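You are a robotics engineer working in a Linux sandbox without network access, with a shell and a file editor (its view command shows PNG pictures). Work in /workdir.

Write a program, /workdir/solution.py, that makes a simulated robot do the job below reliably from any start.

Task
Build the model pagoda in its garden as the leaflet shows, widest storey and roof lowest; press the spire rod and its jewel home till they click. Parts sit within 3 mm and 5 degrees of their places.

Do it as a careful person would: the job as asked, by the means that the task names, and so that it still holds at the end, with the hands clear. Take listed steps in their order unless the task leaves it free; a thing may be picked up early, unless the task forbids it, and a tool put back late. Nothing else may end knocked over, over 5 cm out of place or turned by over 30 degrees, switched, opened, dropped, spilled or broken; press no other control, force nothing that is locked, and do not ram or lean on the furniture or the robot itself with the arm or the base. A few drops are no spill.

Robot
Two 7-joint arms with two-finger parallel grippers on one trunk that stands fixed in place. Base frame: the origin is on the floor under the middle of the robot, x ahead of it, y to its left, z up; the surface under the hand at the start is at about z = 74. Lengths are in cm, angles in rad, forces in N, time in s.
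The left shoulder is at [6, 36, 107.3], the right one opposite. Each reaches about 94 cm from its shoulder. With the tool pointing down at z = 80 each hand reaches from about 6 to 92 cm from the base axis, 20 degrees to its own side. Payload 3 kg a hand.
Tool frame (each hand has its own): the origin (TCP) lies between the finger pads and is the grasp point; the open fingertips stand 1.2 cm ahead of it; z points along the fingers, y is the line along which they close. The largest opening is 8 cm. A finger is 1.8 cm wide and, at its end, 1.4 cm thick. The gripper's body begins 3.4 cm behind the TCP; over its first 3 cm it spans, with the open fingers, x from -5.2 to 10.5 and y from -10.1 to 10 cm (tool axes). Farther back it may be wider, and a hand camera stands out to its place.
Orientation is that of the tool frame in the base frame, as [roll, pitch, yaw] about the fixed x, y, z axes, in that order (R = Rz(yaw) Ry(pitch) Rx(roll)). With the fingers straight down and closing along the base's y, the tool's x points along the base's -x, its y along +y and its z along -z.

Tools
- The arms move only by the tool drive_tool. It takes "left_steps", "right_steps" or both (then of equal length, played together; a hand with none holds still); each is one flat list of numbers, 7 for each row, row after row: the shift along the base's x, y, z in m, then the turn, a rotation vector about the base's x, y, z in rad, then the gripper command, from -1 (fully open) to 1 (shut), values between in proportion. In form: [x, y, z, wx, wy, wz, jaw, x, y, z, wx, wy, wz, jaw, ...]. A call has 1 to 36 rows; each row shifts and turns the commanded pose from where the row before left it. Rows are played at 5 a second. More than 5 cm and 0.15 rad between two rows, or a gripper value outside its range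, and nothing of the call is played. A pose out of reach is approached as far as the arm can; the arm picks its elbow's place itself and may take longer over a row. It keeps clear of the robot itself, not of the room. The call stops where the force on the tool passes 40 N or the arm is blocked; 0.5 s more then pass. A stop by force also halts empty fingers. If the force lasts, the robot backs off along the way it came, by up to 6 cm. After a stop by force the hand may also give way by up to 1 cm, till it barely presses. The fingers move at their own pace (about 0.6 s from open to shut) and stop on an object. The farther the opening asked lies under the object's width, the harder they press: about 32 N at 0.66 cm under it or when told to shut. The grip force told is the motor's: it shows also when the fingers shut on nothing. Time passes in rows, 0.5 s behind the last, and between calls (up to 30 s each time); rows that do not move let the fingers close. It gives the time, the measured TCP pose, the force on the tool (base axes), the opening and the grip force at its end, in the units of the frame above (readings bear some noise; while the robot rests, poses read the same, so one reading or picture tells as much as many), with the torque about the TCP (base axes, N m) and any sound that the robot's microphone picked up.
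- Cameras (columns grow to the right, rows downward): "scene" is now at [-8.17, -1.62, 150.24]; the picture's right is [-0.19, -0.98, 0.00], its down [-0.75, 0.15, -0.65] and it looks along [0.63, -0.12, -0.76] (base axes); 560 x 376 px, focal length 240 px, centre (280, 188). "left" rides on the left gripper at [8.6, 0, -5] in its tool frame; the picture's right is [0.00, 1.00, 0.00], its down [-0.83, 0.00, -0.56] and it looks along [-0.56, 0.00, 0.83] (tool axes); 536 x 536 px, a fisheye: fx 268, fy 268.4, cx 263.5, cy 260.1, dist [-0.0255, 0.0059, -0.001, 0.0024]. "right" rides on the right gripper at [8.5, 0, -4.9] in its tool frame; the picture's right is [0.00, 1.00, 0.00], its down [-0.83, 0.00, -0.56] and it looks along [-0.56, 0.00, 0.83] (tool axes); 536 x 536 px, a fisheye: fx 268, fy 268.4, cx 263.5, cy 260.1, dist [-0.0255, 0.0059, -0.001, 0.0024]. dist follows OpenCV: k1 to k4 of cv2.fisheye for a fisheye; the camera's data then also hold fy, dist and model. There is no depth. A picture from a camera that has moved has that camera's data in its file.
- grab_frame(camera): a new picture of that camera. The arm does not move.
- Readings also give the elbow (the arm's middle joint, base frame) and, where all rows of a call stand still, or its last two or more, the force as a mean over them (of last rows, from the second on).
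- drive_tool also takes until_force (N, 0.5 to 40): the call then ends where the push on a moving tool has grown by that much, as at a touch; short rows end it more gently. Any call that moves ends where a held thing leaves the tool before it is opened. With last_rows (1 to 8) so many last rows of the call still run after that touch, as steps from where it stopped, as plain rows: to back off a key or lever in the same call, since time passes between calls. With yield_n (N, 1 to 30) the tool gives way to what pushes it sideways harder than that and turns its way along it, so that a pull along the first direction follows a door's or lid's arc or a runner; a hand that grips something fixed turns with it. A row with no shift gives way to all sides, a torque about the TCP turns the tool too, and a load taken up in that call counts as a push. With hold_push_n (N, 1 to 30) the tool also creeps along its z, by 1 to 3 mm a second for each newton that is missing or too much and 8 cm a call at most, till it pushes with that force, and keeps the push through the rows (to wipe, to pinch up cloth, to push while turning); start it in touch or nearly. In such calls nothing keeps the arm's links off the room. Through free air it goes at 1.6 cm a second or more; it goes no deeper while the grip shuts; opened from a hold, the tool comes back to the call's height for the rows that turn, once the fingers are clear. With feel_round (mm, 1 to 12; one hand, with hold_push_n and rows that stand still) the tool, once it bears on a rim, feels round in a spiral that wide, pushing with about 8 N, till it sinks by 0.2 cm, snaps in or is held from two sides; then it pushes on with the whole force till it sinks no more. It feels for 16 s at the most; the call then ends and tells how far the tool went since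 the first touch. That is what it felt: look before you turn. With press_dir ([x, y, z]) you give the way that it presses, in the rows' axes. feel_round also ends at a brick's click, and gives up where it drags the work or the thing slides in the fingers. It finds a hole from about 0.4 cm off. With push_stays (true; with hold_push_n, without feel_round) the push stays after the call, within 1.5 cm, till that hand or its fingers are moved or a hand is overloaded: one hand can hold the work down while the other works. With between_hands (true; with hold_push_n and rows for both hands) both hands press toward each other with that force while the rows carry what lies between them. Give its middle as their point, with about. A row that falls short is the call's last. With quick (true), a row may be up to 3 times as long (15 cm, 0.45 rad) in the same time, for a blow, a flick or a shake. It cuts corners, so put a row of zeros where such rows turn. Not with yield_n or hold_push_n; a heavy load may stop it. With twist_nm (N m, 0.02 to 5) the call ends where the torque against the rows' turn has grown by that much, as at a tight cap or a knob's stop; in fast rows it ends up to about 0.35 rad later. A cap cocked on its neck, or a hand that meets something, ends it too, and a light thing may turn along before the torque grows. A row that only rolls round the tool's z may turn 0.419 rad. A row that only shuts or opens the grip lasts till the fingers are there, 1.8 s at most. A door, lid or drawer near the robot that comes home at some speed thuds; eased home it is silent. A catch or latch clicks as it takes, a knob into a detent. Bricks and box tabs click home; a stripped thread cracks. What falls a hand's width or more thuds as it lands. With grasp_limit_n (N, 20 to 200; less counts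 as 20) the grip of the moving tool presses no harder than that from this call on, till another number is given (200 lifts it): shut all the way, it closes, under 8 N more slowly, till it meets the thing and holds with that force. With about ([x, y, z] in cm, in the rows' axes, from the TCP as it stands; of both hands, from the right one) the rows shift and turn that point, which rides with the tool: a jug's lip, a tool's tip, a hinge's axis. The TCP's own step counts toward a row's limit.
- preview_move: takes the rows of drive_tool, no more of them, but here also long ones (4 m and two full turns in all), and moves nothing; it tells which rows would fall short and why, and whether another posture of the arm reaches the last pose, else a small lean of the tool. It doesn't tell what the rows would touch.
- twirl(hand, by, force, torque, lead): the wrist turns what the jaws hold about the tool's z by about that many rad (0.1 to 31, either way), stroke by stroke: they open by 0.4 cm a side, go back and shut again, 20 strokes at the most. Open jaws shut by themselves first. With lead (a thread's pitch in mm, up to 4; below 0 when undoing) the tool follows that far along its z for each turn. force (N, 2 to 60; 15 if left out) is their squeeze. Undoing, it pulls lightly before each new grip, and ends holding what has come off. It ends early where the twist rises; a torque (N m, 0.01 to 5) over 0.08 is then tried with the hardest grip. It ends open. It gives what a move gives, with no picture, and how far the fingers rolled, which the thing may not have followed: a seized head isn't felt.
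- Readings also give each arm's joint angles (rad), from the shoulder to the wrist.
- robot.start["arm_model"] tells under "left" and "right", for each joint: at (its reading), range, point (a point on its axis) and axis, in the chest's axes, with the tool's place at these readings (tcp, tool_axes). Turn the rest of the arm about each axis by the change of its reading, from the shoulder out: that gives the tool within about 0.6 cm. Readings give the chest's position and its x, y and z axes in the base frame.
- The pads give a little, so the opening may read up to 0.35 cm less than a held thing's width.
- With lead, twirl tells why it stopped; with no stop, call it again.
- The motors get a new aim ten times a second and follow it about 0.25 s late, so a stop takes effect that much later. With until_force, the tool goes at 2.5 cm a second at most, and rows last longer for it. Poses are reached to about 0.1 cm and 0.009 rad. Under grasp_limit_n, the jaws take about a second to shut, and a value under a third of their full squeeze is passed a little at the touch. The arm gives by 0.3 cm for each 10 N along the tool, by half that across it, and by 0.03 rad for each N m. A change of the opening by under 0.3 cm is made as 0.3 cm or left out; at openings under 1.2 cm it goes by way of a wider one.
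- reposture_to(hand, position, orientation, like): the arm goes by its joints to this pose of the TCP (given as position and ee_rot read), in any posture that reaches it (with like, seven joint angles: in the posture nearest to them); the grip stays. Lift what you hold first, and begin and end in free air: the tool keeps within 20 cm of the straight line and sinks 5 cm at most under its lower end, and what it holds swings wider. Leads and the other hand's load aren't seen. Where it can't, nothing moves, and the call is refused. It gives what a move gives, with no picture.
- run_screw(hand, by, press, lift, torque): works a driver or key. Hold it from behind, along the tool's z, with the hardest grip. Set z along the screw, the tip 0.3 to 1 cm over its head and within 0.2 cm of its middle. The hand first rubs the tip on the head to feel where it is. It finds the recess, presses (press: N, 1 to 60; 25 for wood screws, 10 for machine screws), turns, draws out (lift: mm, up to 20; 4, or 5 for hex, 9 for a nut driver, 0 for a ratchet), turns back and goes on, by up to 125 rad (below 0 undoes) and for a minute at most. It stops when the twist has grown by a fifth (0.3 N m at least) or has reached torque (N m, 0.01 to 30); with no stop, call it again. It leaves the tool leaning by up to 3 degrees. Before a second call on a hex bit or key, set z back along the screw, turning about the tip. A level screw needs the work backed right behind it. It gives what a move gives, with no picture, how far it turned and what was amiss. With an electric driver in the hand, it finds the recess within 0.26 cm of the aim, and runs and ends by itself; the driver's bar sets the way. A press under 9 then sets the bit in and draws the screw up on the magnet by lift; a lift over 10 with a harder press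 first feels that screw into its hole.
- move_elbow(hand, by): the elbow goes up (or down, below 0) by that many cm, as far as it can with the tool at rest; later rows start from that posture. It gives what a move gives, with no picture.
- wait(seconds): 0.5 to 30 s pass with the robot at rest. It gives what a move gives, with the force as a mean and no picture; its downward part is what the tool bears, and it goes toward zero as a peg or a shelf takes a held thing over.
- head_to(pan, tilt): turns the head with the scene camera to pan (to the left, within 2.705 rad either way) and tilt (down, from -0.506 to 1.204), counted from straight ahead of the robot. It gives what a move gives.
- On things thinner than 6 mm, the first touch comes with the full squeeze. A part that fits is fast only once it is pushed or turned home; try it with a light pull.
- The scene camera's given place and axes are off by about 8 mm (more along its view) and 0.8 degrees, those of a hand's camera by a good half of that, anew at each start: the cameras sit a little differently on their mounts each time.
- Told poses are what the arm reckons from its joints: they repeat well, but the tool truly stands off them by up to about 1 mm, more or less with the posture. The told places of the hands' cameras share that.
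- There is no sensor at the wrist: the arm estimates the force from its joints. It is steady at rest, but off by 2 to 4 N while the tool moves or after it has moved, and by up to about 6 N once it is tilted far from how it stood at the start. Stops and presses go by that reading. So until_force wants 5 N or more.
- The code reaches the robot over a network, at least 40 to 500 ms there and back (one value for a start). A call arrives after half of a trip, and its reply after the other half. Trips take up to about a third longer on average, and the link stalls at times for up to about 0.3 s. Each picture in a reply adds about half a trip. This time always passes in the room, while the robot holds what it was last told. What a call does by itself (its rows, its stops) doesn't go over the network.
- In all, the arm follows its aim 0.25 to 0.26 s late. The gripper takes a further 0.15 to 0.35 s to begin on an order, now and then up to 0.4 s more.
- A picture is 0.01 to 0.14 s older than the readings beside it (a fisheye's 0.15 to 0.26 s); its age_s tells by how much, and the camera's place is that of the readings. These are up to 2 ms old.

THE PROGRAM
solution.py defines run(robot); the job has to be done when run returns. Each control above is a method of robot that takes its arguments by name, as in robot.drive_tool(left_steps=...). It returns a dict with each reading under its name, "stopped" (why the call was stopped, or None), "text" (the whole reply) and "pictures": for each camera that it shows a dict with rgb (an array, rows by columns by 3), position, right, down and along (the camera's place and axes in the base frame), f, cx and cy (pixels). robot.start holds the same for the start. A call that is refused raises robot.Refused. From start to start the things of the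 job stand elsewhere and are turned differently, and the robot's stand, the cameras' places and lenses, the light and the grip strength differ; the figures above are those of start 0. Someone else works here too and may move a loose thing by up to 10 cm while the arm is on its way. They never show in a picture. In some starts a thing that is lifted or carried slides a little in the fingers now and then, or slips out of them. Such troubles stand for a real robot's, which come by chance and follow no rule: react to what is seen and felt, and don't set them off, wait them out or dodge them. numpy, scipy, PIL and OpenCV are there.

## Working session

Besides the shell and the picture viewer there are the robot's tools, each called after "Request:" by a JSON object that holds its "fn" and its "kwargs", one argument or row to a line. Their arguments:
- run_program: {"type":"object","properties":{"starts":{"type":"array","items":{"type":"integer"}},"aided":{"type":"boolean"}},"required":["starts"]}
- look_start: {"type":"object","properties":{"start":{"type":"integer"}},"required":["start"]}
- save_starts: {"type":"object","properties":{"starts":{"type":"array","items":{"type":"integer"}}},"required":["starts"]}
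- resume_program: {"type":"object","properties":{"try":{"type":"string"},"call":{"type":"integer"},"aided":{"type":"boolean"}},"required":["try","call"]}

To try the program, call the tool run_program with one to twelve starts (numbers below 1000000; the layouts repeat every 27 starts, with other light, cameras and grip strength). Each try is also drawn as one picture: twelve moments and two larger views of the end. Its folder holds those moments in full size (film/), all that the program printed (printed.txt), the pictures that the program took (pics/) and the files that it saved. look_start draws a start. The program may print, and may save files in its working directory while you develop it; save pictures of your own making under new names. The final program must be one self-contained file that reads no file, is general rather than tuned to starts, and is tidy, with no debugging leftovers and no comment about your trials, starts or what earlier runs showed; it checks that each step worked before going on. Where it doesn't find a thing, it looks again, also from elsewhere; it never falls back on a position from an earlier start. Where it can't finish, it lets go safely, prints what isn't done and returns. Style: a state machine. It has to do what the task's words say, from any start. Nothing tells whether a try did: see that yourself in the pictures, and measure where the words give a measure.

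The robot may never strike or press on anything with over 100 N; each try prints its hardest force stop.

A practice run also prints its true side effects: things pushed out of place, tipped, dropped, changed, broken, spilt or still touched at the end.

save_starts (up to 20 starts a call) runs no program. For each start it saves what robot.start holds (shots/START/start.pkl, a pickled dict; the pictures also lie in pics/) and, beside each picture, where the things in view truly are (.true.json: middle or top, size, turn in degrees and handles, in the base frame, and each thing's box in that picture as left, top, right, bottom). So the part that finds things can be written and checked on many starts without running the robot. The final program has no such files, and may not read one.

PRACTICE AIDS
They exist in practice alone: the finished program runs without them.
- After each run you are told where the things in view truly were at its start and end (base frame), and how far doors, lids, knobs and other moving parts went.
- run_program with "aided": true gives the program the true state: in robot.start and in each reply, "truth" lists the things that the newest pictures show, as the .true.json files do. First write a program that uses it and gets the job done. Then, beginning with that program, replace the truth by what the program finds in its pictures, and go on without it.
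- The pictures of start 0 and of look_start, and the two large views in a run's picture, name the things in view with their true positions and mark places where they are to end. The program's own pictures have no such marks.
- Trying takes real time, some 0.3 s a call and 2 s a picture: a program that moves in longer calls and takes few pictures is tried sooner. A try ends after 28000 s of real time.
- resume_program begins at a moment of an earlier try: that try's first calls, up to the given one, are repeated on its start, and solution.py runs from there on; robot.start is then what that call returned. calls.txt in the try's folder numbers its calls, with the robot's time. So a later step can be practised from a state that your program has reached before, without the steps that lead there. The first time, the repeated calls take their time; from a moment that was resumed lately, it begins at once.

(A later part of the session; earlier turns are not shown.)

```bash
cd /workdir && cat src/8_states.py
```

```text
# ---------------------------------------------------------------- the job

# Yaw, rise and tilt in degrees of the views round the garden, for the right arm; the left one's are mirrored.
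CALIBRATION_VIEWS = [(0, 50, 0), (-55, 68, -15), (90, 35, 25), (172, 58, -5), (50, 70, -20)]
# Where to try next, in x and y, when a part meets the rim of its slot.
PECKS = [(0, 0), (0, 0), (1, 0), (-1, 0), (0, 1), (0, -1), (0.9, 0.9), (-0.9, -0.9), (0.9, -0.9), (-0.9, 0.9)]
# With the tree, the turn of whose peg is hard to see, turns in degrees are tried instead.
TREE_PECKS = [0, 3, -3, 6, -6, 1.5, -1.5, 9, -9, 0]
MOST_TRIES = 8
FAR, NEAR = 1.2, 0.35       # heights over a slot's mouth at which the load is measured


class Job:
    """The state machine. Each state is a method that returns the next one."""

    def __init__(self, robot):
        self.rig = Rig(robot)
        self.scene = self.slot = self.transfer = self.origin = None
        self.slots, self.views = [], []
        self.searches = self.pecks = self.looks = 0

    # ---- helpers

    @property
    def arm(self):
        return self.transfer.arm

    def obstacles(self):
        return self.scene.spheres() if self.scene else np.zeros((0, 4))

    def park(self, arm):
        parked = length(arm.pose[:3, 3] - arm.park[:3, 3]) < 2 or self.rig.travel(arm, arm.park, self.obstacles())
        if parked and arm.twist > 0.25:
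            self.rig.untwist(arm)
        return parked

    def reach(self, arm, pose):
        """Takes an empty hand to a pose, by way of its parking place if the arm has become twisted."""
        if arm.twist > 1.1:
            self.park(arm)
        return self.rig.travel(arm, pose, self.obstacles())

    def make_way(self, arm):
        """Parks the other arm, if need be after this one."""
        other = self.rig.other(arm)
        return self.park(other) or not arm.load and self.park(arm) and self.park(other)

    def bring(self, pose):
        """Takes the loaded hand to a pose; tells whether it got there."""
        arm = self.arm
        arrived = arm.holding and self.make_way(arm) and self.rig.travel(arm, pose, self.obstacles())
        if not arrived:
            self.rig.set_jaws(arm, arm.asked)
        return arrived

    def look_from(self, arm, poses, most=None):
        """Views from those of the poses that the arm can get to."""
        self.make_way(arm)
        arm.asked = OPEN
        views = (self.rig.look(arm) for pose in poses if self.reach(arm, pose))
        return list(islice(views, most))

    def look_at(self, point, distance, yaw):
        """A view of a point, along about this yaw."""
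        for arm in sorted(self.rig.arms, key=lambda arm: -arm.sign * (point[1] - self.scene.middle[1])):
            poses = [vantage(point, yaw + turn * DEGREE, 58 * DEGREE, distance * far, 0)
                     for far in (1, 1.3) for turn in (0, 50, -50, 110, -110, 180)]
            if views := self.look_from(arm, poses, 1):
                return views
        return []

    def examine(self, kind, spot, yaw):
        """Looks from three sides at a spot where a missing thing may be."""
        views = [view for turn in (0, 1.2, -1.2) for view in self.look_at(spot, 21, yaw + turn)]
        self.scene.update(views)
        if kind in self.scene.missing():
            self.scene.discover_stray(kind, spot, views)

    def look_both(self):
        return [self.rig.look(self.arm), self.rig.look(self.rig.other(self.arm))]

    def rise(self, height):
        self.rig.drive(self.arm, straight(self.arm.aim, lifted(height) @ self.arm.pose, 1))

    def let_go(self):
        """Opens the fingers and draws the hand up."""
        arm = self.arm
        if arm.load:
            arm.load.held, arm.load = False, None
        self.rig.set_jaws(arm, self.transfer.width + SPARE_OPENING)
        self.rise(HOVER)

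    def has_room(self, tool):
        spheres = self.scene.spheres([self.transfer.body])
        return crowding(self.arm, tool, self.arm.joints, self.transfer.width, spheres, -0.15) < np.inf

    def peck(self):
        """How far beside its measured place this go tries the load."""
        if self.slot.kind is TREE:
            return yawed(TREE_PECKS[self.pecks] * DEGREE)
        step = 0.1 if self.slot.kind is STAIR or not self.slot.kind.fold else 0.14
        return frame(step * np.array([*PECKS[self.pecks], 0]))

    def over_slot(self, height, offset=np.eye(4)):
        """The tool pose that holds the load this high over its seat."""
        seat, load = self.slot.pose, self.arm.load
        twist = wrapped(yaw_of(inverse(seat) @ self.scene.garden.pose), QUARTER)
        seat = seat @ yawed(np.clip(twist, -0.004, 0.004))
        return alike(load.kind, seat, load.pose) @ lifted(height) @ offset @ inverse(self.arm.grip)

    def gap(self):
        """How far the load still is over its seat."""
        return (inverse(self.slot.pose) @ self.arm.load.pose)[2, 3]

    def push(self, height, force, stride=0.15):
        """Lowers the load along its slot's axis to this height over its seat, or till it meets this force."""
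        goal = frame(self.slot.pose[:3, 2] * (height - self.gap())) @ self.arm.pose
        return self.rig.creep(self.arm, goal, stride, force)

    def retry(self, failed_tool=None):
        if failed_tool is not None:
            self.arm.shunned.append(failed_tool)
        self.slot.tries += 1
        return self.choose

    # ---- states: getting to know the table

    def find_garden(self):
        for arm in self.rig.arms:
            for pose in [arm.pose] + [pointing((50, y * arm.sign, TABLE + 28)) for y in (0, 25, 50)]:
                for view in self.look_from(arm, [pose]):
                    if garden := spot_garden(view):
                        self.scene = Scene(garden)
                        return self.calibrate
        return self.finish

    def calibrate(self):
        """Looks at the garden from all sides to learn how each camera sits on its hand."""
        garden = self.scene.garden
        for arm in self.rig.arms[::-1]:
            centre = garden.middle + (0, 2 * arm.sign, 0)
            views = self.look_from(arm, [vantage(centre, -arm.sign * yaw * DEGREE, rise * DEGREE, 22, tilt * DEGREE)
                                         for yaw, rise, tilt in CALIBRATION_VIEWS])
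            sightings = [(view, seen) for view in views if (seen := spot_garden(view))]
            if len(sightings) > 1:
                calibrate(arm, garden, sightings)
            self.views += views
        self.slots = leaflet_steps(garden)
        return self.survey

    def survey(self):
        for arm in self.rig.arms:
            y = self.scene.middle[1] + arm.sign * np.array([13, 13, 39, 39])
            self.views += self.look_from(arm, [pointing((*spot, TABLE + 20)) for spot in zip((45, 73, 73, 45), y)])
        self.scene.bodies += filter(None, [spot_leaflet(self.views, self.scene.garden)])
        self.scene.discover(self.views)
        self.views = []
        return self.choose

    def search(self):
        """Looks again for what is missing: closely at doubtful things, then all over the table from a new side."""
        scene, yaw = self.scene, self.searches * 2.0
        self.searches += 1
        for body in scene.doubtful():
            if body in scene.doubtful():
                views = self.look_at(body.middle, 19, yaw) + self.look_at(body.middle, 19, yaw + 1.2)
                scene.forget(body)
                scene.discover(views, 30)
        last_seen = self.arm.pose[:3, 3] * (1, 1, 0) + (0, 0, TABLE) if self.transfer else scene.garden.middle
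        spots = [np.array([x, scene.middle[1] + y, TABLE]) for x in (40, 60, 80) for y in (-44, -22, 0, 22, 44)]
        views, examined = [], []
        for spot in [last_seen] + sorted(spots, key=lambda spot: length(spot - last_seen)):
            if not scene.missing():
                break
            views = views[-2:] + self.look_at(spot, 25, yaw)
            scene.review(views[-1:])
            scene.discover(views, 35)
            for kind in scene.missing():
                for clue in scene.clues_to(kind, views[-1:])[:2]:
                    if kind in scene.missing() and all(length(clue.spot - other) > 4 for other in examined):
                        examined.append(clue.spot)
                        self.examine(kind, clue.spot, yaw)
        self.slot.tries += 2 * (self.slot.kind in scene.missing())
        return self.choose

    # ---- states: taking a part

    def choose(self):
        """Plans the next transfer."""
        slots = [slot for slot in self.slots if not slot.body]
        if not slots:
            return self.inspect
        if slots[0].tries >= MOST_TRIES:
            return self.finish
        self.slot, missing = slots[0], self.scene.missing()
        loose = [body for body in self.scene.all_of(self.slot.kind) if not body.built]
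        if not loose or missing and not self.searches:
            return self.search
        planner = Planner(self.rig.arms, self.scene.bodies)
        transfer = not slots[-1].foreseen and planner.foresee(slots) or planner.plan(self.slot)
        if not transfer:
            self.scene.forget(loose[0])
            self.slot.tries += 2
            return self.search
        self.transfer = transfer
        return self.approach

    def approach(self):
        """Goes over the part and looks whether it still lies as planned."""
        arm, body, hold = self.arm, self.transfer.body, self.transfer.hold
        planned = body.pose @ hold
        self.make_way(arm)
        arm.asked = min(self.transfer.width + SPARE_OPENING, OPEN)
        if not self.reach(arm, lifted(HOVER) @ planned):
            return self.retry(planned)
        self.scene.update([self.rig.look(arm)])
        tool = body.pose @ hold
        moved = length(tool[:3, 3] - planned[:3, 3]) > 0.8 or length(turn_between(tool, planned)) > 0.2
        return self.grasp if body in self.scene.bodies and not moved and self.has_room(tool) else self.retry()

    def grasp(self):
        """Comes down on the part and shuts the fingers."""
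        arm, transfer = self.arm, self.transfer
        body, tool = transfer.body, transfer.body.pose @ transfer.hold
        self.origin = body.pose
        self.scene.handled.add(body.kind)
        self.rig.drive(arm, straight(arm.aim, lifted(HOVER) @ tool, 1))
        if self.rig.creep(arm, tool):
            self.rig.set_jaws(arm, 0, grasp_limit_n=20 if body.kind is TREE else 200)
            if (transfer.width - 0.4 if transfer.slot else 0.3) < arm.opening < transfer.width + 0.25:
                return self.lift
        arm.shunned.append(tool)
        return self.recover

    def lift(self):
        """Raises the part; the tree's peg shows best now, against the table."""
        arm, body = self.arm, self.transfer.body
        arm.take(body, self.transfer.hold)
        self.pecks, self.looks, self.rig.clicked = 0, 0, False
        if body.kind is TREE:
            # Fingers that go on closing would squeeze the cone out, should it slide.
            self.rig.set_jaws(arm, max(arm.opening - 0.35, 0))
        self.rise(HOVER)
        if body.kind is TREE and arm.holding and self.transfer.slot:
            measure_load(arm, [self.rig.look(arm)], self.scene.bodies)
        return self.hand_over if body.kind.tip_of(body.pose) is FLIPPED else self.carry

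    def hand_over(self):
        """Offers an upside-down load to the other hand, which takes it by its top and so has it upright."""
        rig, giver, taker = self.rig, self.arm, self.rig.other(self.arm)
        body, width, back = giver.load, giver.load.kind.widths[0], lifted(-2 * HOVER)
        offer, hold = meeting(giver, taker)
        taker.asked = width + SPARE_OPENING
        if not (hold is not None and self.bring(offer) and rig.travel(taker, body.pose @ hold @ back, self.obstacles())
                and measure_load(giver, self.look_both()[::-1], self.scene.bodies)):
            return self.carry
        rig.drive(taker, straight(taker.aim, body.pose @ hold @ lifted(-2.5), 1))
        if rig.creep(taker, body.pose @ hold):
            rig.set_jaws(taker, 0, grasp_limit_n=200)
        if abs(taker.opening - width) < 0.4:
            giver.load = None
            taker.take(body, hold)
            self.origin = pointing((*self.transfer.target[:2, 3], TABLE + hold[2, 3])) @ taker.grip
            self.transfer = replace(self.transfer, arm=taker, hold=hold, width=width, target=self.origin)
        empty = rig.other(self.arm)
        rig.set_jaws(empty, width + SPARE_OPENING)
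        rig.drive(empty, straight(empty.aim, empty.pose @ back, 1))
        return self.carry

    def recover(self):
        """The hand has missed or lost its part: looks for it afresh, in its slot first if that is near."""
        slot = self.arm.load and self.transfer.slot
        self.let_go()
        if slot and length((slot.pose - self.arm.pose)[:2, 3]) < 7:
            return self.verify
        self.scene.forget(self.transfer.body)
        self.scene.update([self.rig.look(self.arm)])
        return self.retry()

    def carry(self):
        arm, slot = self.arm, self.transfer.slot
        goal = self.transfer.target @ inverse(arm.grip)
        height = slot.depth - slot.drop + FAR if slot else FAR
        nearer = frame((*12 * unit(arm.points[0, :2] - arm.pose[:2, 3]), 6)) @ arm.pose
        arrived = self.bring(lifted(height) @ goal) or self.bring(nearer) and self.bring(lifted(height) @ goal)
        if not arm.holding:
            return self.recover
        if not arrived:
            arm.shunned.append(goal)
            return self.take_back
        return self.watch if slot else self.set_down

    def take_back(self):
        """Brings a load that can't be placed back to where it came from, or else to a free spot."""
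        arm, tool = self.arm, self.origin @ self.transfer.hold
        self.slot.tries += 1
        tool = turned_about(tool[:3, 3], turn_onto((tool @ arm.grip)[:3, 2], self.origin[:3, 2])) @ tool
        for spot in [tool[:2, 3], *Planner(self.rig.arms, self.scene.bodies).free_spots(arm.load, tool[:3, 3])]:
            if self.bring(frame((*spot - tool[:2, 3], 2)) @ tool):
                break
        return self.set_down if arm.holding else self.recover

    def set_down(self):
        """Lowers the load till it touches, and looks how it has come to rest."""
        arm = self.arm
        lowest = placed(arm.load.pose, arm.load.shape.corners)[:, 2].min()
        fingers = box_gap(arm.pose[None], finger_boxes(self.transfer.width + SPARE_OPENING), np.zeros((0, 4)))[0]
        self.rig.creep(arm, lifted(max(TABLE - 0.15 - lowest, 0.05 - fingers)) @ arm.pose, 0.25, 6)
        self.let_go()
        self.slot.tries += 0.25
        self.scene.update([self.rig.look(arm)])
        return self.choose

    # ---- states: fitting it

    def watch(self):
        """Brings the other hand's camera beside the slot."""
        arm, slot = self.arm, self.slot
        observer = self.rig.other(arm)
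        hand = np.vstack([arm.spheres(), arm.load.spheres()])
        stroke = [hand + (0, 0, height - FAR, 0) for height in (slot.drop - slot.depth, FAR, HOVER)]
        observer.asked = OPEN
        for pose in islice(lookouts(observer, arm, slot, self.scene.bodies, np.vstack([self.obstacles(), *stroke])), 40):
            if self.rig.travel(observer, pose, np.vstack([self.obstacles(), arm.load.spheres()])):
                break
        return self.align

    def align(self):
        """Measures the load against its slot, and steers it till it hangs just over the mouth."""
        arm, slot, scene = self.arm, self.slot, self.scene
        views, expected = self.look_both(), slot.pose
        self.looks += 1
        if not arm.holding:
            return self.recover
        if not scene.locate_model(views) or not measure_load(arm, views, scene.bodies) or self.looks > 6:
            return self.take_back
        if length(slot.pose[:3, 3] - expected[:3, 3]) > 1:
            self.transfer.target = alike(slot.kind, slot.target, arm.load.pose)
            return self.carry
        measure_joint(arm, scene, views)
        if not self.has_room(self.over_slot(slot.drop)):
            return self.take_back
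        goal = self.over_slot(slot.depth + NEAR)
        miss = inverse(goal @ arm.grip) @ arm.load.pose
        if length(miss[:3, 3]) < 0.25 and length(turn_between(goal, arm.pose)) < 3 * DEGREE:
            return self.tip_in if slot.kind is STAIR else self.insert
        self.rig.steer(arm, goal)
        return self.align

    def insert(self):
        """Pushes the load home; after each stop it goes on from where the chamfers have led it."""
        slot = self.slot
        self.rig.steer(self.arm, self.over_slot(slot.depth + 0.2, self.peck()))
        for force in 8, 12, 16:
            before = self.gap()
            if self.push(slot.drop - 0.15, force) or not slot.drop + 0.25 < self.gap() < before - 0.04:
                break
        if self.gap() > slot.depth - 0.35:
            return self.back_off
        return self.press if slot.snaps else self.release

    def tip_in(self):
        """Leads a part without chamfers in by one corner, and stands it up against the socket's walls."""
        arm, depth = self.arm, self.slot.depth
        seat = self.over_slot(0, self.peck()) @ arm.grip

        def tool(x, y, z, tip):
            tipped = turned_about((-1.1, 1.49, 0.2), tip * np.array([-8, -12, 0]) * DEGREE)
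            return seat @ frame((x, y, depth + z)) @ tipped @ inverse(arm.grip)

        self.rig.steer(arm, tool(0.25, -0.25, 0.3, 1))
        way = (0.25, -0.25, -0.2, 1), (-0.1, 0.07, -0.2, 1), (-0.15, 0.07, -0.2, 0), (-0.13, 0.04, -depth - 0.15, 0)
        for waypoint in way:
            if not self.rig.creep(arm, tool(*waypoint), 0.15, 10):
                break
        if 0.25 < self.gap() < depth - 0.1:
            self.push(-0.15, 16)
        return self.release if self.gap() < depth - 0.35 else self.back_off

    def back_off(self):
        """Lifts the load off the rim for another go."""
        self.rise(self.slot.depth + NEAR - min(self.gap(), self.slot.depth))
        self.pecks, self.looks = self.pecks + 1, 0
        return self.align if self.pecks < len(PECKS) else self.take_back

    def press(self):
        """Presses harder and harder till the part clicks, then follows it right home."""
        for force in 14, 20, 26, 32:
            if not self.rig.clicked:
                self.push(-1.2, force, 0.1)
        self.push(-0.6, 12, 0.1)
        return self.release

    def release(self):
        """Takes up the play in the pagoda's joints so that the load stands on its axis, and lets go."""
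        arm, slot = self.arm, self.slot
        aside = (slot.place - arm.load.pose)[:2, 3] * (slot.base.base is not None)
        self.rig.steer(arm, frame((*aside.clip(-0.35, 0.35), 0)) @ arm.pose)
        self.let_go()
        return self.press_top if slot.snaps and not self.rig.clicked else self.verify

    def press_top(self):
        """Presses a part that the grip could not bring home with a fingertip on its top."""
        arm, slot = self.arm, self.slot
        top = placed(slot.pose, (0, 0, slot.kind.shape.high[2]))
        self.rig.set_jaws(arm, 0)
        self.make_way(arm)
        for yaw in 0, 0.8, -0.8, 1.6, -1.6:
            tool = pointing(top, yaw) @ frame((0, 0.65, -1.2))
            if self.rig.travel(arm, lifted(2) @ tool, np.vstack([self.obstacles(), self.transfer.body.spheres()])):
                for force in 14, 22, 30:
                    if not self.rig.clicked:
                        self.rig.creep(arm, lifted(-1.2) @ tool, 0.1, force)
                self.rise(HOVER)
                break
        self.rig.set_jaws(arm, OPEN)
        return self.verify

    def verify(self):
        """Looks whether the part sits in its slot."""
        slot, scene, body = self.slot, self.scene, self.transfer.body

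        def seated(views):
            miss = measure_seating(body, slot, scene, views)[:3, 3]
            if slot.snaps:
                return self.rig.clicked
            return body.quality > 0.4 and length(miss[:2]) < 0.3 and miss[2] < slot.drop + 0.3

        done = seated(self.look_both())
        self.park(self.rig.other(self.arm))
        done = done or seated(self.look_at(body.middle, 20, 0.7) + self.look_at(body.middle, 20, -0.7))
        scene.forget(body)
        scene.bodies += [body] * bool(done or body.quality > PLAUSIBLE)
        if not done:
            return self.retry()
        body.pose, body.built, slot.body = alike(body.kind, slot.pose, body.pose), True, body
        return self.choose

    def inspect(self):
        """Looks whether the parts in the garden have kept their places while the pagoda went up."""
        scene, (tree, stair) = self.scene, self.slots[:2]
        views = [view for slot, yaw in [(tree, -0.7), (tree, -1.8), (stair, -0.6), (stair, 0.6)]
                 for view in self.look_at(slot.body.middle, 21, yaw)]
        scene.register(views)
        for slot in self.slots[:4]:
            if knocked := knocked_out(slot, views, scene.bodies):
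                scene.forget(slot.body)
                scene.bodies += [knocked] * bool(knocked.quality > CONVINCING)
                slot.body, slot.tries = None, slot.tries + 2
        return self.finish if all(slot.body for slot in self.slots) else self.choose

    def finish(self):
        """Takes the hands away and tells what isn't done."""
        for arm in self.rig.arms * 2:
            self.park(arm)
        undone = [slot.kind.name for slot in self.slots if not slot.body] if self.slots else ["garden not found"]
        if undone:
            print("Not done:", ", ".join(undone))
        return None


def run(robot):
    job = Job(robot)
    state = job.find_garden
    while state:
        state = state()
```

```bash
cd /workdir && cat src/4_arms.py
```

```text
# ---------------------------------------------------------------- arms

OPEN = 8.0
CAMERA = np.array([8.6, 0.0, -5.5])
PALM_BOXES = [((-2.5, -10.1, -6.5), (2.5, 10.1, -3.4)), ((-3.3, -10.1, -11.0), (3.3, 10.1, -6.5)),
              ((-5.2, -1.8, -8.5), (-2.5, 1.8, -4.4))]
CAMERA_BOXES = [((7.0, -1.8, -9.0), (10.7, 1.8, -4.4)), ((2.5, -1.6, -12.0), (9.0, 1.6, -6.5))]
LINK_RADIUS = 6.5
ARM_MARGIN = 2.2


def finger_boxes(opening):
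    inner = opening / 2
    boxes = [((-0.9, inner, -1.1), (0.9, inner + 1.4, 1.2)),
             ((-1.0, inner + 0.3, -3.4), (1.0, inner + 2.7, -1.1))]
    return boxes + [((a[0], -b[1], a[2]), (b[0], -a[1], b[2])) for a, b in boxes]


def hand_boxes(opening):
    return finger_boxes(opening) + PALM_BOXES + CAMERA_BOXES


@lru_cache(maxsize=32)
def hand_kind(opening, with_camera):
    """A hand as a thing that hides others from a camera."""
    shape = Shape()
    boxes = finger_boxes(opening) + PALM_BOXES + [((-6, -6, -27), (6, 6, -11))] + CAMERA_BOXES * with_camera
    for box in boxes:
        shape.solid(UNSEEN, box_corners(*box))
    return Kind("hand", shape.finish(), UNSEEN, 1)


def box_gap(tools, boxes, spheres, ground=TABLE):
    """For each tool pose, the room between its boxes and the table or the nearest sphere."""
    corners = np.vstack([box_corners(*box) for box in boxes])
    gaps = (tools[:, 2, :3] @ corners.T).min(1) + tools[:, 2, 3] - ground
    low, high = np.array(boxes, np.float32).transpose(1, 0, 2)
    for i, tool in enumerate(tools):
        local = (spheres[:, :3] - tool[:3, 3]) @ tool[:3, :3]
        outside = np.maximum(low.min(0) - local, local - high.max(0)).max(1)
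        near = outside < spheres[:, 3] + 3
        if near.any():
            local = local[near, None].astype(np.float32)
            beyond = np.maximum(low - local, local - high)
            room = (length(np.maximum(beyond, 0)) + np.minimum(beyond.max(2), 0)).min(1)
            gaps[i] = min(gaps[i], (room - spheres[near, 3]).min())
    return gaps


class Arm:
    """One arm: its kinematics, its latest readings and what it holds."""

    def __init__(self, side, start):
        model = start["arm_model"][side]
        chest = frame(start["chest position"])
        chest[:3, :3] = np.transpose(start["chest axes"])
        self.side = side
        self.sign = 1 if side == "left" else -1
        self.zero = np.array(model["at"])
        self.limits = np.array(model["range"]).T
        self.points = placed(chest, model["point"])
        self.axes = unit(np.array(model["axis"]) @ chest[:3, :3].T)
        self.tool = chest @ frame(model["tcp"], Rotation.from_matrix(np.transpose(model["tool_axes"])).as_rotvec())
        self.park = pointing((33, 56 * self.sign, TABLE + 28), 0.5 * self.sign)
        self.lens = Lens(start["pictures"][side])
        self.mount = np.eye(4)
        self.asked = OPEN
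        self.load = None
        self.grip = None
        self.width = self.spin_support = 0
        self.shunned = []
        self.read(start)
        self.aim = self.pose
        self.park_joints = self.solve(self.park[None])[0][0]
        self.parked = self.spheres_at(self.park, self.park_joints)

    def read(self, reply):
        turn = Rotation.from_euler("xyz", reply[self.side + "_ee_rot"]).as_rotvec()
        self.pose = frame(reply[self.side + "_position"], turn)
        self.joints = np.array(reply[self.side + "_joint angles"])
        self.opening = reply[self.side + "_opening"]
        self.squeeze = reply[self.side + "_finger_force"]
        if self.load:
            self.load.pose = self.pose @ self.grip

    def take(self, body, hold):
        body.held, self.load = True, body
        self.grip, self.width, self.spin_support = inverse(hold), self.opening, 0

    @property
    def holding(self):
        return self.opening > 0.6 * self.width and self.squeeze > 8

    @property
    def twist(self):
        """How far the upper arm has turned from the posture in which the elbow is on top."""
        return abs(self.joints[2])

    def forward(self, joints):
        """Tool poses, joint axes and joint points for rows of joint angles."""
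        moved = np.tile(np.eye(4), (len(joints), 1, 1))
        axes, points = [], []
        for axis, point, angle in zip(self.axes, self.points, (joints - self.zero).T):
            axes.append(moved[:, :3, :3] @ axis)
            points.append(moved[:, :3, :3] @ point + moved[:, :3, 3])
            cross, angle = np.cross(np.eye(3), axis), angle[:, None, None]
            turn = np.eye(3) + np.sin(angle) * cross + (1 - np.cos(angle)) * (cross @ cross)
            moved[:, :3, :3] = moved[:, :3, :3] @ turn
            moved[:, :3, 3] = points[-1] - moved[:, :3, :3] @ point
        return moved @ self.tool, np.stack(axes, 1), np.stack(points, 1)

    def solve(self, tools):
        """Joint angles for tool poses, and how much each strains the arm: inf if out of reach."""
        offset = tools[:, :2, 3] - 15 * tools[:, :2, 2] - self.points[0, :2]
        bearing = np.arctan2(offset[:, 1], offset[:, 0])
        joints = np.tile([0, 0.4, 0, 1.8, 0, 1.0, 0], (len(tools), 1))
        joints[:, 0] = bearing
        joints[:, 6] = bearing - np.arctan2(-tools[:, 0, 1], tools[:, 1, 1])
        for step in range(22):
            poses, axes, points = self.forward(joints)
            twist = np.cross(poses[:, :3, :3], tools[:, :3, :3], axis=1).sum(2) / 2
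            error = np.c_[(tools[:, :3, 3] - poses[:, :3, 3]) / 30, twist]
            slope = np.concatenate([np.cross(axes, poses[:, None, :3, 3] - points) / 30, axes], 2)
            settle = -joints * [0, 0, 0.4, 0, 0.1, 0, 0] * (step < 14)
            wanted = error - np.einsum("nij,ni->nj", slope, settle)
            damping = (0.05 if step < 14 else 0.001) * np.eye(6)
            pull = np.linalg.solve(slope.transpose(0, 2, 1) @ slope + damping, wanted[..., None])
            change = (slope @ pull)[..., 0] + settle
            joints += change / np.maximum(1, abs(change).max(1) / 0.5)[:, None]
            joints[:, :6] = joints[:, :6].clip(*self.limits[:, :6])
        middle = self.limits[:, 6].mean()
        joints[:, 6] = middle + wrapped(joints[:, 6] - middle)
        low, high = np.array([[-2.5, -1.0, -1.0, 0.55, -2.2, -0.4, self.limits[0, 6] + 0.1],
                              [2.5, 1.9, 1.0, 2.92, 2.2, 2.6, self.limits[1, 6] - 0.1]])
        spare = np.minimum(joints - low, high - joints)
        reached = (length(error) < 0.004) & (spare.min(1) > 0)
        return joints, np.where(reached, (np.maximum(0.4 - spare, 0) ** 2).sum(1) * 6, np.inf)

    def spin_to(self, joints):
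        """How far the tool turns about itself on the joints' direct way to these angles."""
        poses = self.forward(np.linspace(self.joints, joints, 12))[0]
        yaws = np.unwrap([swing_and_yaw(pose)[1] for pose in poses])
        return yaws[-1] - yaws[0]

    def links(self, joints):
        """Middles of the spheres that cover wrist and forearm."""
        poses, _, points = self.forward(joints)
        wrist = [poses[:, :3, 3] - back * poses[:, :3, 2] for back in (15, 21)]
        forearm = [points[:, 5] + s * (points[:, 3] - points[:, 5]) for s in (0, 0.2, 0.4, 0.6, 0.8)]
        return np.stack(wrist + forearm, 1)

    def link_gap(self, joints, spheres):
        links = self.links(joints)
        gaps = links[..., 2].min(1) - TABLE
        tall = spheres[spheres[:, 2] + spheres[:, 3] > links[..., 2].min() - LINK_RADIUS - 3][::3]
        if len(tall):
            gaps = np.minimum(gaps, [(length(row[:, None] - tall[:, :3]) - tall[:, 3]).min() for row in links])
        return gaps - LINK_RADIUS

    def blind(self, own):
        """The hand as it hides things from its own camera or from the other one."""
        return Body(hand_kind(round(self.opening, 1), not own), self.pose)

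    def spheres(self):
        return self.spheres_at(self.pose, self.joints)

    def spheres_at(self, tool, joints):
        """This arm as an obstacle for the other one."""
        grids = [np.array(list(product(*[np.linspace(a, b, int((b - a) / 1.7) + 2) for a, b in zip(*box)])))
                 for box in hand_boxes(self.opening)]
        hand = placed(tool, np.vstack(grids))
        links = np.repeat(self.links(joints[None])[0], 3, axis=0)
        return np.vstack([np.c_[hand, np.full(len(hand), ARM_MARGIN)],
                          np.c_[links, np.full(len(links), LINK_RADIUS + ARM_MARGIN)]])


def rows_for(start, poses, opening):
    rows = []
    for last, pose in zip([start] + poses, poses):
        rows += [*(pose[:3, 3] - last[:3, 3]) / 100, *turn_between(last, pose), 1 - opening / 4]
    return [float(number) for number in rows]


class Rig:
    """Moves the arms and takes their pictures."""

    def __init__(self, robot):
        self.robot = robot
        self.arms = [Arm(side, robot.start) for side in ("right", "left")]
        self.clicked = False

    def other(self, arm):
        return self.arms[arm is self.arms[0]]

    def read(self, reply):
        """Takes in a reply's readings; tells whether its move went through."""
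        for arm in self.arms:
            arm.read(reply)
        self.clicked |= any(word in str(reply.get("heard")) for word in ("snap", "click"))
        return not reply["stopped"] and not any("out of reach" in key for key in reply)

    def drive(self, arm, poses, **guard):
        """Leads the tool through these poses; tells whether it got to the last."""
        rows, goal = rows_for(arm.aim, poses + poses[-1:], arm.asked), poses[-1]
        calls = (self.robot.drive_tool(**{arm.side + "_steps": rows[first:first + 36 * 7]}, **guard)
                 for first in range(0, len(rows), 36 * 7))
        try:
            arrived = all(map(self.read, calls))
        except self.robot.Refused:
            arrived = False
        miss = arm.pose[:3, 3] - goal[:3, 3]
        arm.aim = arm.pose
        if arrived and length(miss) < 1.5:
            # The commanded pose lasts from call to call, so only a share of a small miss is made up for.
            arm.aim = frame(goal[:3, 3] + 0.35 * miss, 0.35 * turn_between(goal, arm.pose)) @ frame(-goal[:3, 3]) @ goal
        return arrived and length(miss) < 1.5

    def creep(self, arm, goal, stride=0.45, force=8):
        """A slow straight move that ends at a touch."""
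        return self.drive(arm, straight(arm.aim, goal, stride), until_force=force)

    def steer(self, arm, goal):
        """Moves to a pose near by as exactly as the arm can."""
        for nudge in range(3 * self.creep(arm, goal, 0.4)):
            if length(arm.pose[:2, 3] - goal[:2, 3]) > 0.02 or length(turn_between(arm.pose, goal)) > 0.004:
                self.drive(arm, [goal])

    def set_jaws(self, arm, opening, **limit):
        arm.asked = min(opening, OPEN)
        self.drive(arm, [arm.aim] * 3, **limit)

    def untwist(self, arm):
        """Gives a parked arm its usual posture back."""
        angles = Rotation.from_matrix(arm.park[:3, :3]).as_euler("xyz")
        with suppress(self.robot.Refused):
            self.read(self.robot.reposture_to(hand=arm.side, position=arm.park[:3, 3].tolist(),
                                              orientation=angles.tolist(), like=arm.park_joints.tolist()))
        arm.aim = arm.pose

    def look(self, arm):
        picture = self.robot.grab_frame(camera=arm.side)["pictures"][arm.side]
        return View(picture, arm, [each.blind(each is arm) for each in self.arms])

    def route(self, arm, goal, spheres):
        """The lowest clear way to a pose, as legs up, across and down; None if there is none."""
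        joints, strain = arm.solve(goal[None])
        if np.isinf(strain[0]):
            return None
        spin = arm.spin_to(joints[0])
        boxes = hand_boxes(arm.opening) + finger_boxes(max(arm.asked, arm.opening))
        leeway = box_gap(arm.pose[None], boxes, spheres)[0]
        loaded, lowest, stride = boxes, TABLE + 11.5, 4.5
        if arm.load:
            corners = placed(arm.grip, arm.load.shape.corners)
            loaded = boxes + [(corners.min(0), corners.max(0))]
            lowest, stride = TABLE + 5 + length(arm.grip[:3, 3]), 3.5
        for height in np.arange(lowest, TABLE + 42, 2.0):
            start, end = [lifted(max(height - pose[2, 3], 0)) @ pose for pose in (arm.pose, goal)]
            legs = [straight(arm.pose, start, 3), sweep(start, end, spin, stride), straight(end, goal, 3)]
            across = np.array([start] + sweep(start, end, spin, 1.5))
            if box_gap(across, loaded, spheres).min() < 1.5:
                continue
            for leg, least in (legs[0], min(0.3, leeway - 0.3)), (legs[2], 0.3):
                if box_gap(np.array(leg), boxes, spheres).min() < least:
                    return None
            if arm.link_gap(arm.solve(across[::2])[0], spheres).min() > 1:
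                return [leg for leg in legs if len(leg) > 1]
        return None

    def allowed(self, arm, legs):
        """Asks the robot whether it can follow these legs."""
        poses = [pose for leg in legs for pose in leg[::-1][::4][::-1]]
        try:
            reply = poses and self.robot.preview_move(**{arm.side + "_steps": rows_for(arm.pose, poses, arm.asked)})
        except self.robot.Refused:
            return False
        return not any("fall short" in key for key in reply)

    def travel(self, arm, goal, spheres):
        """Goes to a pose through free air; tells whether it got there."""
        legs = self.route(arm, goal, np.vstack([spheres, self.other(arm).spheres()]))
        if legs is None or not self.allowed(arm, legs):
            return False
        poses = [pose for leg in legs for pose in leg + leg[-1:]]
        return not poses or self.drive(arm, poses)


def vantage(target, yaw, rise, distance, tilt):
    """The tool pose whose camera looks at a point along this yaw, from this far and this steeply."""
    tool = pointing((0, 0, 0), yaw, tilt)
    eye = target + distance * np.array([-np.cos(rise) * np.cos(yaw), -np.cos(rise) * np.sin(yaw), np.sin(rise)])
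    return frame(eye - tool[:3, :3] @ CAMERA) @ tool
```

```bash
cd /workdir && cat src/5_scene.py
```

```text
# ---------------------------------------------------------------- what is on the table

LEVEL = np.eye(3)[:2]


def patches(mask):
    """The pixels of each connected patch of a mask, the largest first."""
    count, numbers, stats, _ = cv2.connectedComponentsWithStats(mask.astype(np.uint8))
    found = []
    for number in 1 + np.argsort(-stats[1:, cv2.CC_STAT_AREA])[:40]:
        left, top, wide, high, _ = stats[number]
        found.append(np.argwhere(numbers[top:top + high, left:left + wide] == number)[:, ::-1] + (left, top))
    return found


def spots_at(view, pixels, height):
    """Where the rays through these pixels come down to this height."""
    rays = view.lens.rays[view.index(pixels)] @ view.pose[:3, :3].T
    return view.eye + rays * ((view.eye[2] - height) / np.maximum(-rays[..., 2], 0.05))[..., None]


def spot_garden(view):
    """The garden as one picture shows it, or None."""
    lawns = [patch for patch in patches(view.labels == GREEN)[:2] if len(patch) > 1500]
    poses = []
    for lawn, ground in product(lawns, TABLE + np.linspace(-1.5, 1.5, 11)):
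        (x, y), _, angle = cv2.minAreaRect(np.float32(spots_at(view, lawn, ground + LAWN)[:, :2]))
        poses += [frame((x, y, ground)) @ yawed(angle * DEGREE + side * QUARTER) for side in range(4)]
    matches = search(GARDEN, poses, grid(LEVEL, 1.2, 0.12), [view], [])[:4]
    for garden in matches:
        fit([Freedom([garden], frame(garden.middle), (1, 1, 1, 0.02, 0.02, 0.05))], [view], [], (5, 4, 3, 2, 2))
        garden.quality = in_work_area(garden.middle) * agreement(garden, [view], [])
    return max((garden for garden in matches if garden.quality > 0.5), key=lambda match: match.quality, default=None)


def calibrate(arm, garden, sightings):
    """Fits the arm's camera mount, so that views from all sides agree on where the garden is."""
    views = [view for view, _ in sightings]
    garden.pose = frame((*garden.pose[:2, 3], TABLE)) @ yawed(yaw_of(garden.pose))
    for view, seen in sightings:
        drift = inverse(view.told @ arm.mount) @ garden.pose @ inverse(seen.pose) @ view.pose
        view.drift = np.r_[drift[:3, 3], turn_between(np.eye(4), drift)]
    for reaches in (3, 2), (4, 3, 2, 2, 1.5):
        fit([Freedom([garden], garden.pose, (2, 2, 0.015, 0.001, 0.001, 0.05))], views, [], reaches, arm)
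        for view in views:
            view.drift = np.zeros(6)


def spot_leaflet(views, garden):
    """The leaflet, found by its green plan of the garden, or None."""
    plan = placed(pitched(0.6), (0, -15, 5))
    matches = []
    for view in views:
        for patch in patches(view.labels == GREEN)[:6]:
            spot = spots_at(view, patch.mean(0), TABLE + plan[2])
            if len(patch) > 150 and spot[0] > garden.middle[0] + 15 and length(spot - view.eye) < 45:
                poses = [frame(spot) @ yawed(yaw * DEGREE) @ frame(-plan) for yaw in range(-15, 16, 3)]
                matches += search(LEAFLET, poses, grid(LEVEL, 3, 0.25), [view], [])[:1]
    matches = sorted(matches, key=lambda match: -match.quality)[:3]
    for leaflet in matches:
        near = views_of(placed(leaflet.pose, plan), views, [], 4)
        fit([Freedom([leaflet], leaflet.pose, (1, 1, 0.2, 0.005, 0.05, 0.1))], near, [], (5, 4, 3, 2))
        leaflet.quality = agreement(leaflet, near, [])
    return max((match for match in matches if match.quality > 0.3), key=lambda match: match.quality, default=None)


CLUES = {WOOD: [RACK, *ROOFS[:4]], RED: STOREYS, GREEN: [TREE], GOLD: [ROOFS[4], ROD, DOME, RINGS, JEWEL],
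         STONE: [LANTERN, STAIR]}
LEAST_AREA = {WOOD: 3, RED: 2, GREEN: 2.5, GOLD: 0.7, STONE: 2.5}
# The known surfaces against which a patch of each colour stands out.
BACKDROPS = {WOOD: (GREEN, SLATE, STONE), STONE: (GREEN, WOOD)} | dict.fromkeys((RED, GREEN, GOLD), (GREEN, SLATE, STONE, WOOD))
PLAUSIBLE, CONVINCING = 0.45, 0.56


@dataclass(eq=False)
class Clue:
    """A patch of colour that no known thing explains."""
    view: View
    colour: int
    pixels: np.ndarray

    def __post_init__(self):
        self.centre = self.pixels.mean(0)
        self.spot = spots_at(self.view, self.centre, TABLE + (4 if self.colour == GREEN else 1.5))
        self.distance = length(self.spot - self.view.eye)
        self.area = len(self.pixels) * (self.distance / self.view.lens.focal[0]) ** 2
        self.rank = self.distance - 3 * np.sqrt(self.area)

    def covered_by(self, body):
        if length(self.spot - body.middle) > 25:
            return np.zeros(len(self.pixels), bool)
        return grown(expected_colours(self.view, [body]) != PLAIN, 7)[self.view.index(self.pixels)]


def grown(mask, size):
    return cv2.dilate(np.uint8(mask), np.ones((size, size))) > 0


def expected_colours(view, bodies):
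    """The colour that the foremost of these bodies gives each pixel; PLAIN where there is none."""
    depths, colours = np.full(view.labels.shape, np.inf), np.full(view.labels.shape, PLAIN, np.uint8)
    for body in bodies:
        pixels, points, tints = view.render(body, 3)
        depth = length(points - view.eye)
        front = depth < depths[view.index(pixels)]
        index = view.index(pixels[front])
        depths[index], colours[index] = depth[front], UNSEEN if body.kind is LEAFLET else tints[front]
    return cv2.dilate(colours, np.ones((3, 3)))


def clues_in(view, colours, bodies):
    expected, light = expected_colours(view, [*bodies, *view.hands]), np.log(view.smoothed()[..., 1])
    for colour in colours:
        mask = view.labels == colour
        if colour == GREEN and (expected == GREEN).any():
            # The tree is darker than the lawn.
            mask &= ~grown(expected == GREEN, 7) | (light < np.median(light[expected == GREEN]) - 0.45)
        if colour == STONE:
            # On the table, stone has to be told from shadow by its grain.
            grain = cv2.GaussianBlur(abs(light - cv2.GaussianBlur(light, (0, 0), 2.2)), (0, 0), 2) > 0.016
            mask &= grain & ~grown(expected != PLAIN, 15)
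            mask |= np.isin(view.labels, (PLAIN, STONE, SLATE)) & ~grown(expected == PLAIN, 7)
        mask &= ~grown(~np.isin(expected, (PLAIN, *BACKDROPS[colour])), 7)
        mask = cv2.morphologyEx(np.uint8(mask), cv2.MORPH_OPEN, np.ones((4, 4) if colour in (WOOD, STONE) else (2, 2)))
        for patch in patches(cv2.morphologyEx(mask, cv2.MORPH_CLOSE, np.ones((5, 5)))):
            yield Clue(view, colour, patch)


def views_of(point, views, others, most=3):
    """The nearest views that show this point."""
    views = sorted(views, key=lambda view: length(view.eye - point))
    return [view for view in views if not view.hidden(point[None], others)[0]][:most]


def guesses(kind, clue, others, fallen):
    """Groups of resting poses that would put a thing of this kind under the clue."""
    grounds = [TABLE]
    for body in others:
        if body.kind in (GARDEN, RACK) and kind.shape.radius < 6:
            top = TABLE + (LAWN if body.kind is GARDEN else body.shape.high[2])
            local = placed(inverse(body.pose), spots_at(clue.view, clue.centre, top + 1))
            if (abs(local[:2]) < body.shape.high[:2] + 2).all():
                grounds.append(top)
    for tip, ground in product((UPRIGHT, *kind.tips, *kind.tumbles * fallen), grounds):
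        if kind is ROD and tip is UPRIGHT:
            if ground == TABLE:
                continue
            ground -= 1.1
        if kind in STOREYS and tip is FLIPPED:
            continue
        period, reach = 2 * np.pi, kind.shape.radius
        if tip is UPRIGHT:
            period, reach = period / kind.fold if kind.fold else 0.01, length(kind.shape.high[:2])
        height = placed(kind.rest(tip, 0, 0, 0, ground), kind.shape.middle)[2] + (kind in ROOFS)
        x, y, _ = spots_at(clue.view, clue.centre, height)
        yield [kind.rest(tip, x, y, yaw, ground) for yaw in np.arange(0, period, np.clip(0.5 / reach, 0.03, 0.3))]


def identify(clue, views, others, handled):
    """The thing that best explains a clue, or None."""
    views = [clue.view] + [view for view in views_of(clue.spot, views, []) if view is not clue.view][:2]
    spread = np.ptp(spots_at(clue.view, clue.pixels, TABLE + 1.5)[:, :2], axis=0).max()
    taken = np.array([other.middle for other in others if other.kind in PARTS] + [(0, 0, 0)])
    best, best_merit = None, 0
    for kind in CLUES[clue.colour]:
        if clue.colour == WOOD and (kind is RACK) != (clue.area > 45):
            continue
        reach = np.clip(spread / 2 - 0.5 * kind.shape.radius, 0.9, 3.5) + (kind is RACK or clue.colour == STONE)
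        for poses in guesses(kind, clue, others, kind in handled):
            shifts = grid(LEVEL, reach, 0.2)
            shifts = shifts[length(placed(poses[0], kind.shape.middle) + shifts[:, None] - taken).min(1) > 1.5]
            if len(shifts):
                body = best_fit(search(kind, poses, shifts, views[:2], others)[:8 if kind is TREE else 2], views, others)
                covered = clue.covered_by(body).mean()
                merit = body.quality * (0.6 + 0.4 * covered)
                if merit > best_merit and covered > 0.25 and length(body.middle - taken).min() > 1.3:
                    best, best_merit = body, merit
    return best


def attitudes(kind, step):
    """Poses, about this angle apart, in which the kind may lean on other things."""
    steepest = 0.9 if kind in ROOFS else QUARTER if kind in (*STOREYS, ROD, RINGS) else np.pi
    swings = grid(LEVEL, steepest, step)
    spins = np.arange(0, 2 * np.pi / kind.fold, step) if kind.fold and kind is not TREE else [0]
    return [frame(turn=swing) @ yawed(spin) for swing in swings[length(swings) < steepest + step / 2] for spin in spins]


def meeting_point(clues):
    """The point in space at which the views' clues agree best."""
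    views = list(dict.fromkeys(clue.view for clue in clues))
    points = np.vstack([spots_at(clue.view, clue.centre, TABLE + np.arange(0.4, 28, 0.2)) for clue in clues])
    misses = [np.min([length(view.project(points) - clue.centre) for clue in clues if clue.view is view], 0) for view in views]
    return points[(sum(misses) - 1e3 * (points[:, 2] < min(view.eye[2] for view in views) - 6)).argmin()]


def spot_stray(kind, point, views, others):
    """The best fit of a thing of this kind, in any attitude, whose telling colour shows about this point."""
    def free(body):
        return Freedom([body], frame(body.middle), (0.5, 0.5, 0.5, 0.15, 0.15, 0.15))

    step = np.clip(1 / kind.shape.radius, 0.17, 0.36)
    anchor = (0, 0, kind.shape.high[2] - 0.4) if kind in ROOFS else kind.shape.middle
    cube = np.array(list(product(range(-4, 5), repeat=3)))
    matches = search(kind, [frame(point) @ pose @ frame(-np.array(anchor)) for pose in attitudes(kind, step)],
                     cube * np.clip(kind.shape.radius / 12, 0.15, 0.3), views, others)[:8]
    poses = [turned_about(match.middle, turn * step / 2.5) @ match.pose for match in matches
             for turn in cube[abs(cube).max(1) < 2]]
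    body = best_fit(search(kind, poses, cube * 0.08, views, others)[:12], views, others, free)
    downhill = np.arctan2(-body.pose[2, 1], -body.pose[2, 0])
    body.pose = alike(kind, body.pose, body.pose @ yawed(downhill))
    return body


def upside_down(storey, views, others):
    """Whether a storey's dark doors reach to what its pose takes for the top, instead of to its floor."""
    half, contrasts = storey.shape.high[0], [0]
    spots = np.array([placed(storey.pose @ yawed(k * QUARTER), [(half, side * half, z) for z in (1.9, 0.3)])
                      for k, side in product(range(4), (0.12, -0.12))])
    for view in views:
        pixels = view.project(spots)
        shown = ~view.hidden(spots.reshape(-1, 3), [storey, *others]).reshape(-1, 2).any(1)
        light = np.log(view.image[view.index(pixels)][..., 0] + 4.0)
        contrasts += list(np.diff(light)[shown & (length(pixels[:, 0] - pixels[:, 1]) > 8), 0])
    return np.mean(contrasts) > 0.1


def overlap(one, other):
    """Whether the core of one body would lie well inside the other."""
    core = placed(inverse(other.pose) @ one.pose, (one.shape.skin + one.shape.middle) / 2)
    top = np.minimum(other.shape.high, (99, 99, LAWN if other.kind is GARDEN else 99))
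    return other.kind is not LEAFLET and ((core > other.shape.low) & (core < top)).all(1).mean() > 0.3


class Scene:
    """What is known of the things in the room."""

    def __init__(self, garden):
        self.garden, garden.built = garden, True
        self.bodies = [garden]
        self.middle = garden.middle[:2]
        self.handled = set()     # kinds that may have tumbled

    def on_table(self, spot):
        return (abs(spot[:2] - self.middle - (1.5, 0)) < (36, 62)).all()

    def add(self, body):
        """Takes in a body unless a likelier one fills its place; tells whether it did."""
        rivals = [other for other in self.bodies if overlap(body, other) or body.kind is other.kind is RACK]
        if any(rival.built or rival.quality > body.quality for rival in rivals):
            return False
        self.bodies = [other for other in self.bodies if other not in rivals] + [body]
        return True

    def all_of(self, kind):
        return [body for body in self.bodies if body.kind is kind]

    def lacks(self, colour):
        return any(len(self.all_of(kind)) < kind.count for kind in CLUES[colour])

    def missing(self):
        return [kind for kind in PARTS if len(self.all_of(kind)) < kind.count]

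    def doubtful(self):
        """Loose things of which there seem to be too many, while their like is missing."""
        kinds = [kind for colour in CLUES if self.lacks(colour) for kind in CLUES[colour]]
        return sorted((body for body in self.bodies if body.kind in kinds and not body.built
                       and len(self.all_of(body.kind)) > body.kind.count), key=lambda body: body.quality)

    def forget(self, body):
        self.bodies = [other for other in self.bodies if other is not body]

    def update(self, views):
        self.review(views)
        self.discover(views, 35)

    def model(self):
        """The garden and all that is built on it, free to move a little as one."""
        built = [body for body in self.bodies if body.built]
        level = levelled(self.garden.pose) @ inverse(self.garden.pose)
        for body in built:
            body.pose = level @ body.pose
        return Freedom(built, frame(built[-1].middle), (0.5, 0.5, 0.2, 0.002, 0.002, 0.03))

    def play(self):
        """The play in each joint of the pagoda, from the top down."""
        pagoda = [body for body in self.bodies if body.built and body.kind not in (GARDEN, TREE, STAIR, LANTERN)]
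        gives = [0.01 if body.kind is ROD else 1e-4 for body in pagoda]
        return [Freedom(pagoda[i:], pagoda[i].pose, (0.025, 0.025, 0.01, give, give, 0.004))
                for i, give in enumerate(gives)][::-1]

    def move_model(self, move):
        for body in self.bodies:
            if body.built:
                body.pose = move @ body.pose

    def model_fit(self, guesses, views):
        """Tries fits from these guesses of how the model has moved; gives the best one's support and move."""
        built, start, outcomes = self.model().bodies, self.garden.pose, []
        for guess in guesses:
            self.move_model(guess)
            fit([self.model()], views, self.bodies, (6, 5, 4, 3, 2))
            move = self.garden.pose @ inverse(start)
            outcomes.append((evidence(built, views, self.bodies)[0] - 0.02 * bool(outcomes), move))
            self.move_model(inverse(move))
        return max(outcomes, key=lambda outcome: outcome[0])

    def register(self, views):
        """Finds the model in each view, and shifts the views till they agree on it; tells whether any shows it."""
        guesses = [np.eye(4), *map(frame, circle(0.35, 0, 6))]
        fits = [(view, *self.model_fit(guesses, [view])) for view in views]
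        moves = [(view, move) for view, support, move in fits if support > PLAUSIBLE]
        for view, move in moves:
            view.told = moves[0][1] @ inverse(move) @ view.told
            view.pose = view.told @ view.arm.mount
        if moves:
            self.move_model(moves[0][1])
        return bool(moves)

    def locate_model(self, views):
        """Fits the model to the views, wherever near by it may have been pushed; tells whether they show it."""
        if self.register(views):
            return True
        poses = [self.garden.pose @ yawed(yaw * DEGREE) for yaw in range(-30, 31, 2)]
        matches = search(GARDEN, poses, grid(LEVEL, 11, 0.2), views, [])[:3]
        support, move = self.model_fit([match.pose @ inverse(self.garden.pose) for match in matches], views)
        if support > 0.35:
            self.move_model(move)
        return self.register(views)

    def telling(self, clue, reach):
        return (self.lacks(clue.colour) and clue.distance < reach and self.on_table(clue.spot)
                and LEAST_AREA[clue.colour] < clue.area < 200)

    def clues_to(self, kind, views, reach=32):
        """The clues in these views that may stem from a missing thing of this kind, the likeliest first."""
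        colours = [colour for colour in CLUES if kind in CLUES[colour]]
        clues = [clue for view in views for clue in clues_in(view, colours, self.bodies) if self.telling(clue, reach)]
        return sorted(clues, key=lambda clue: clue.rank)

    def discover_stray(self, kind, near, views):
        """Adds a missing thing that leans or lies on others, about this point, if the views agree on it."""
        clues = [clue for clue in self.clues_to(kind, views, 45) if length(clue.spot - near) < 0.6 * clue.distance]
        if len({clue.view for clue in clues}) > 1:
            body = spot_stray(kind, meeting_point(clues), views, self.bodies)
            self.bodies += [body] * bool(body.quality > CONVINCING)

    def discover(self, views, reach=42):
        """Adds the missing things that these views show."""
        for colours in (WOOD,), (RED, GREEN, GOLD), (STONE,):
            colours = [colour for colour in colours if self.lacks(colour)]
            clues = [clue for view in views if colours for clue in clues_in(view, colours, self.bodies)]
            while clues := [clue for clue in clues if self.telling(clue, reach)]:
                clue = min(clues, key=lambda clue: clue.rank)
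                body = identify(clue, views, self.bodies, self.handled)
                if body and body.quality > CONVINCING and self.add(body):
                    rests = [(each, each.pixels[~each.covered_by(body)]) for each in clues]
                    clues = [Clue(each.view, each.colour, rest) for each, rest in rests
                             if 0.25 * len(each.pixels) < len(rest) <= len(each.pixels) - (each is clue)]
                else:
                    clues.remove(clue)

    def review(self, views, reach=24):
        """Corrects the loose things that these views show well, and forgets those that are gone."""
        for body in [body for body in self.bodies if not (body.kind is LEAFLET or body.built or body.held)]:
            others = [other for other in self.bodies if other is not body]
            skin = placed(body.pose, body.shape.skin)
            near = [view for view in views
                    if length(view.eye - body.middle) < reach and view.hidden(skin, others).mean() < 0.4]
            if near:
                poses = [turned_about(body.middle, (0, 0, yaw)) @ body.pose for yaw in (0, -0.12, 0.12)]
                matches = search(body.kind, poses, grid(LEVEL, 0.6, 0.1), near, others)[:1]
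                match = best_fit([Body(body.kind, body.pose), *matches], near, others)
                body.pose, body.quality = match.pose, match.quality
                if body.quality < PLAUSIBLE and evidence([body], near, others)[1] < 0.75:
                    self.forget(body)
                elif body.kind in self.handled.intersection(STOREYS) and upside_down(body, near, others):
                    body.pose = body.pose @ frame((0, 0, STOREY_HEIGHT), (np.pi, 0, 0))

    def spheres(self, without=()):
        return np.vstack([body.spheres() for body in self.bodies if body not in without and not body.held])
```

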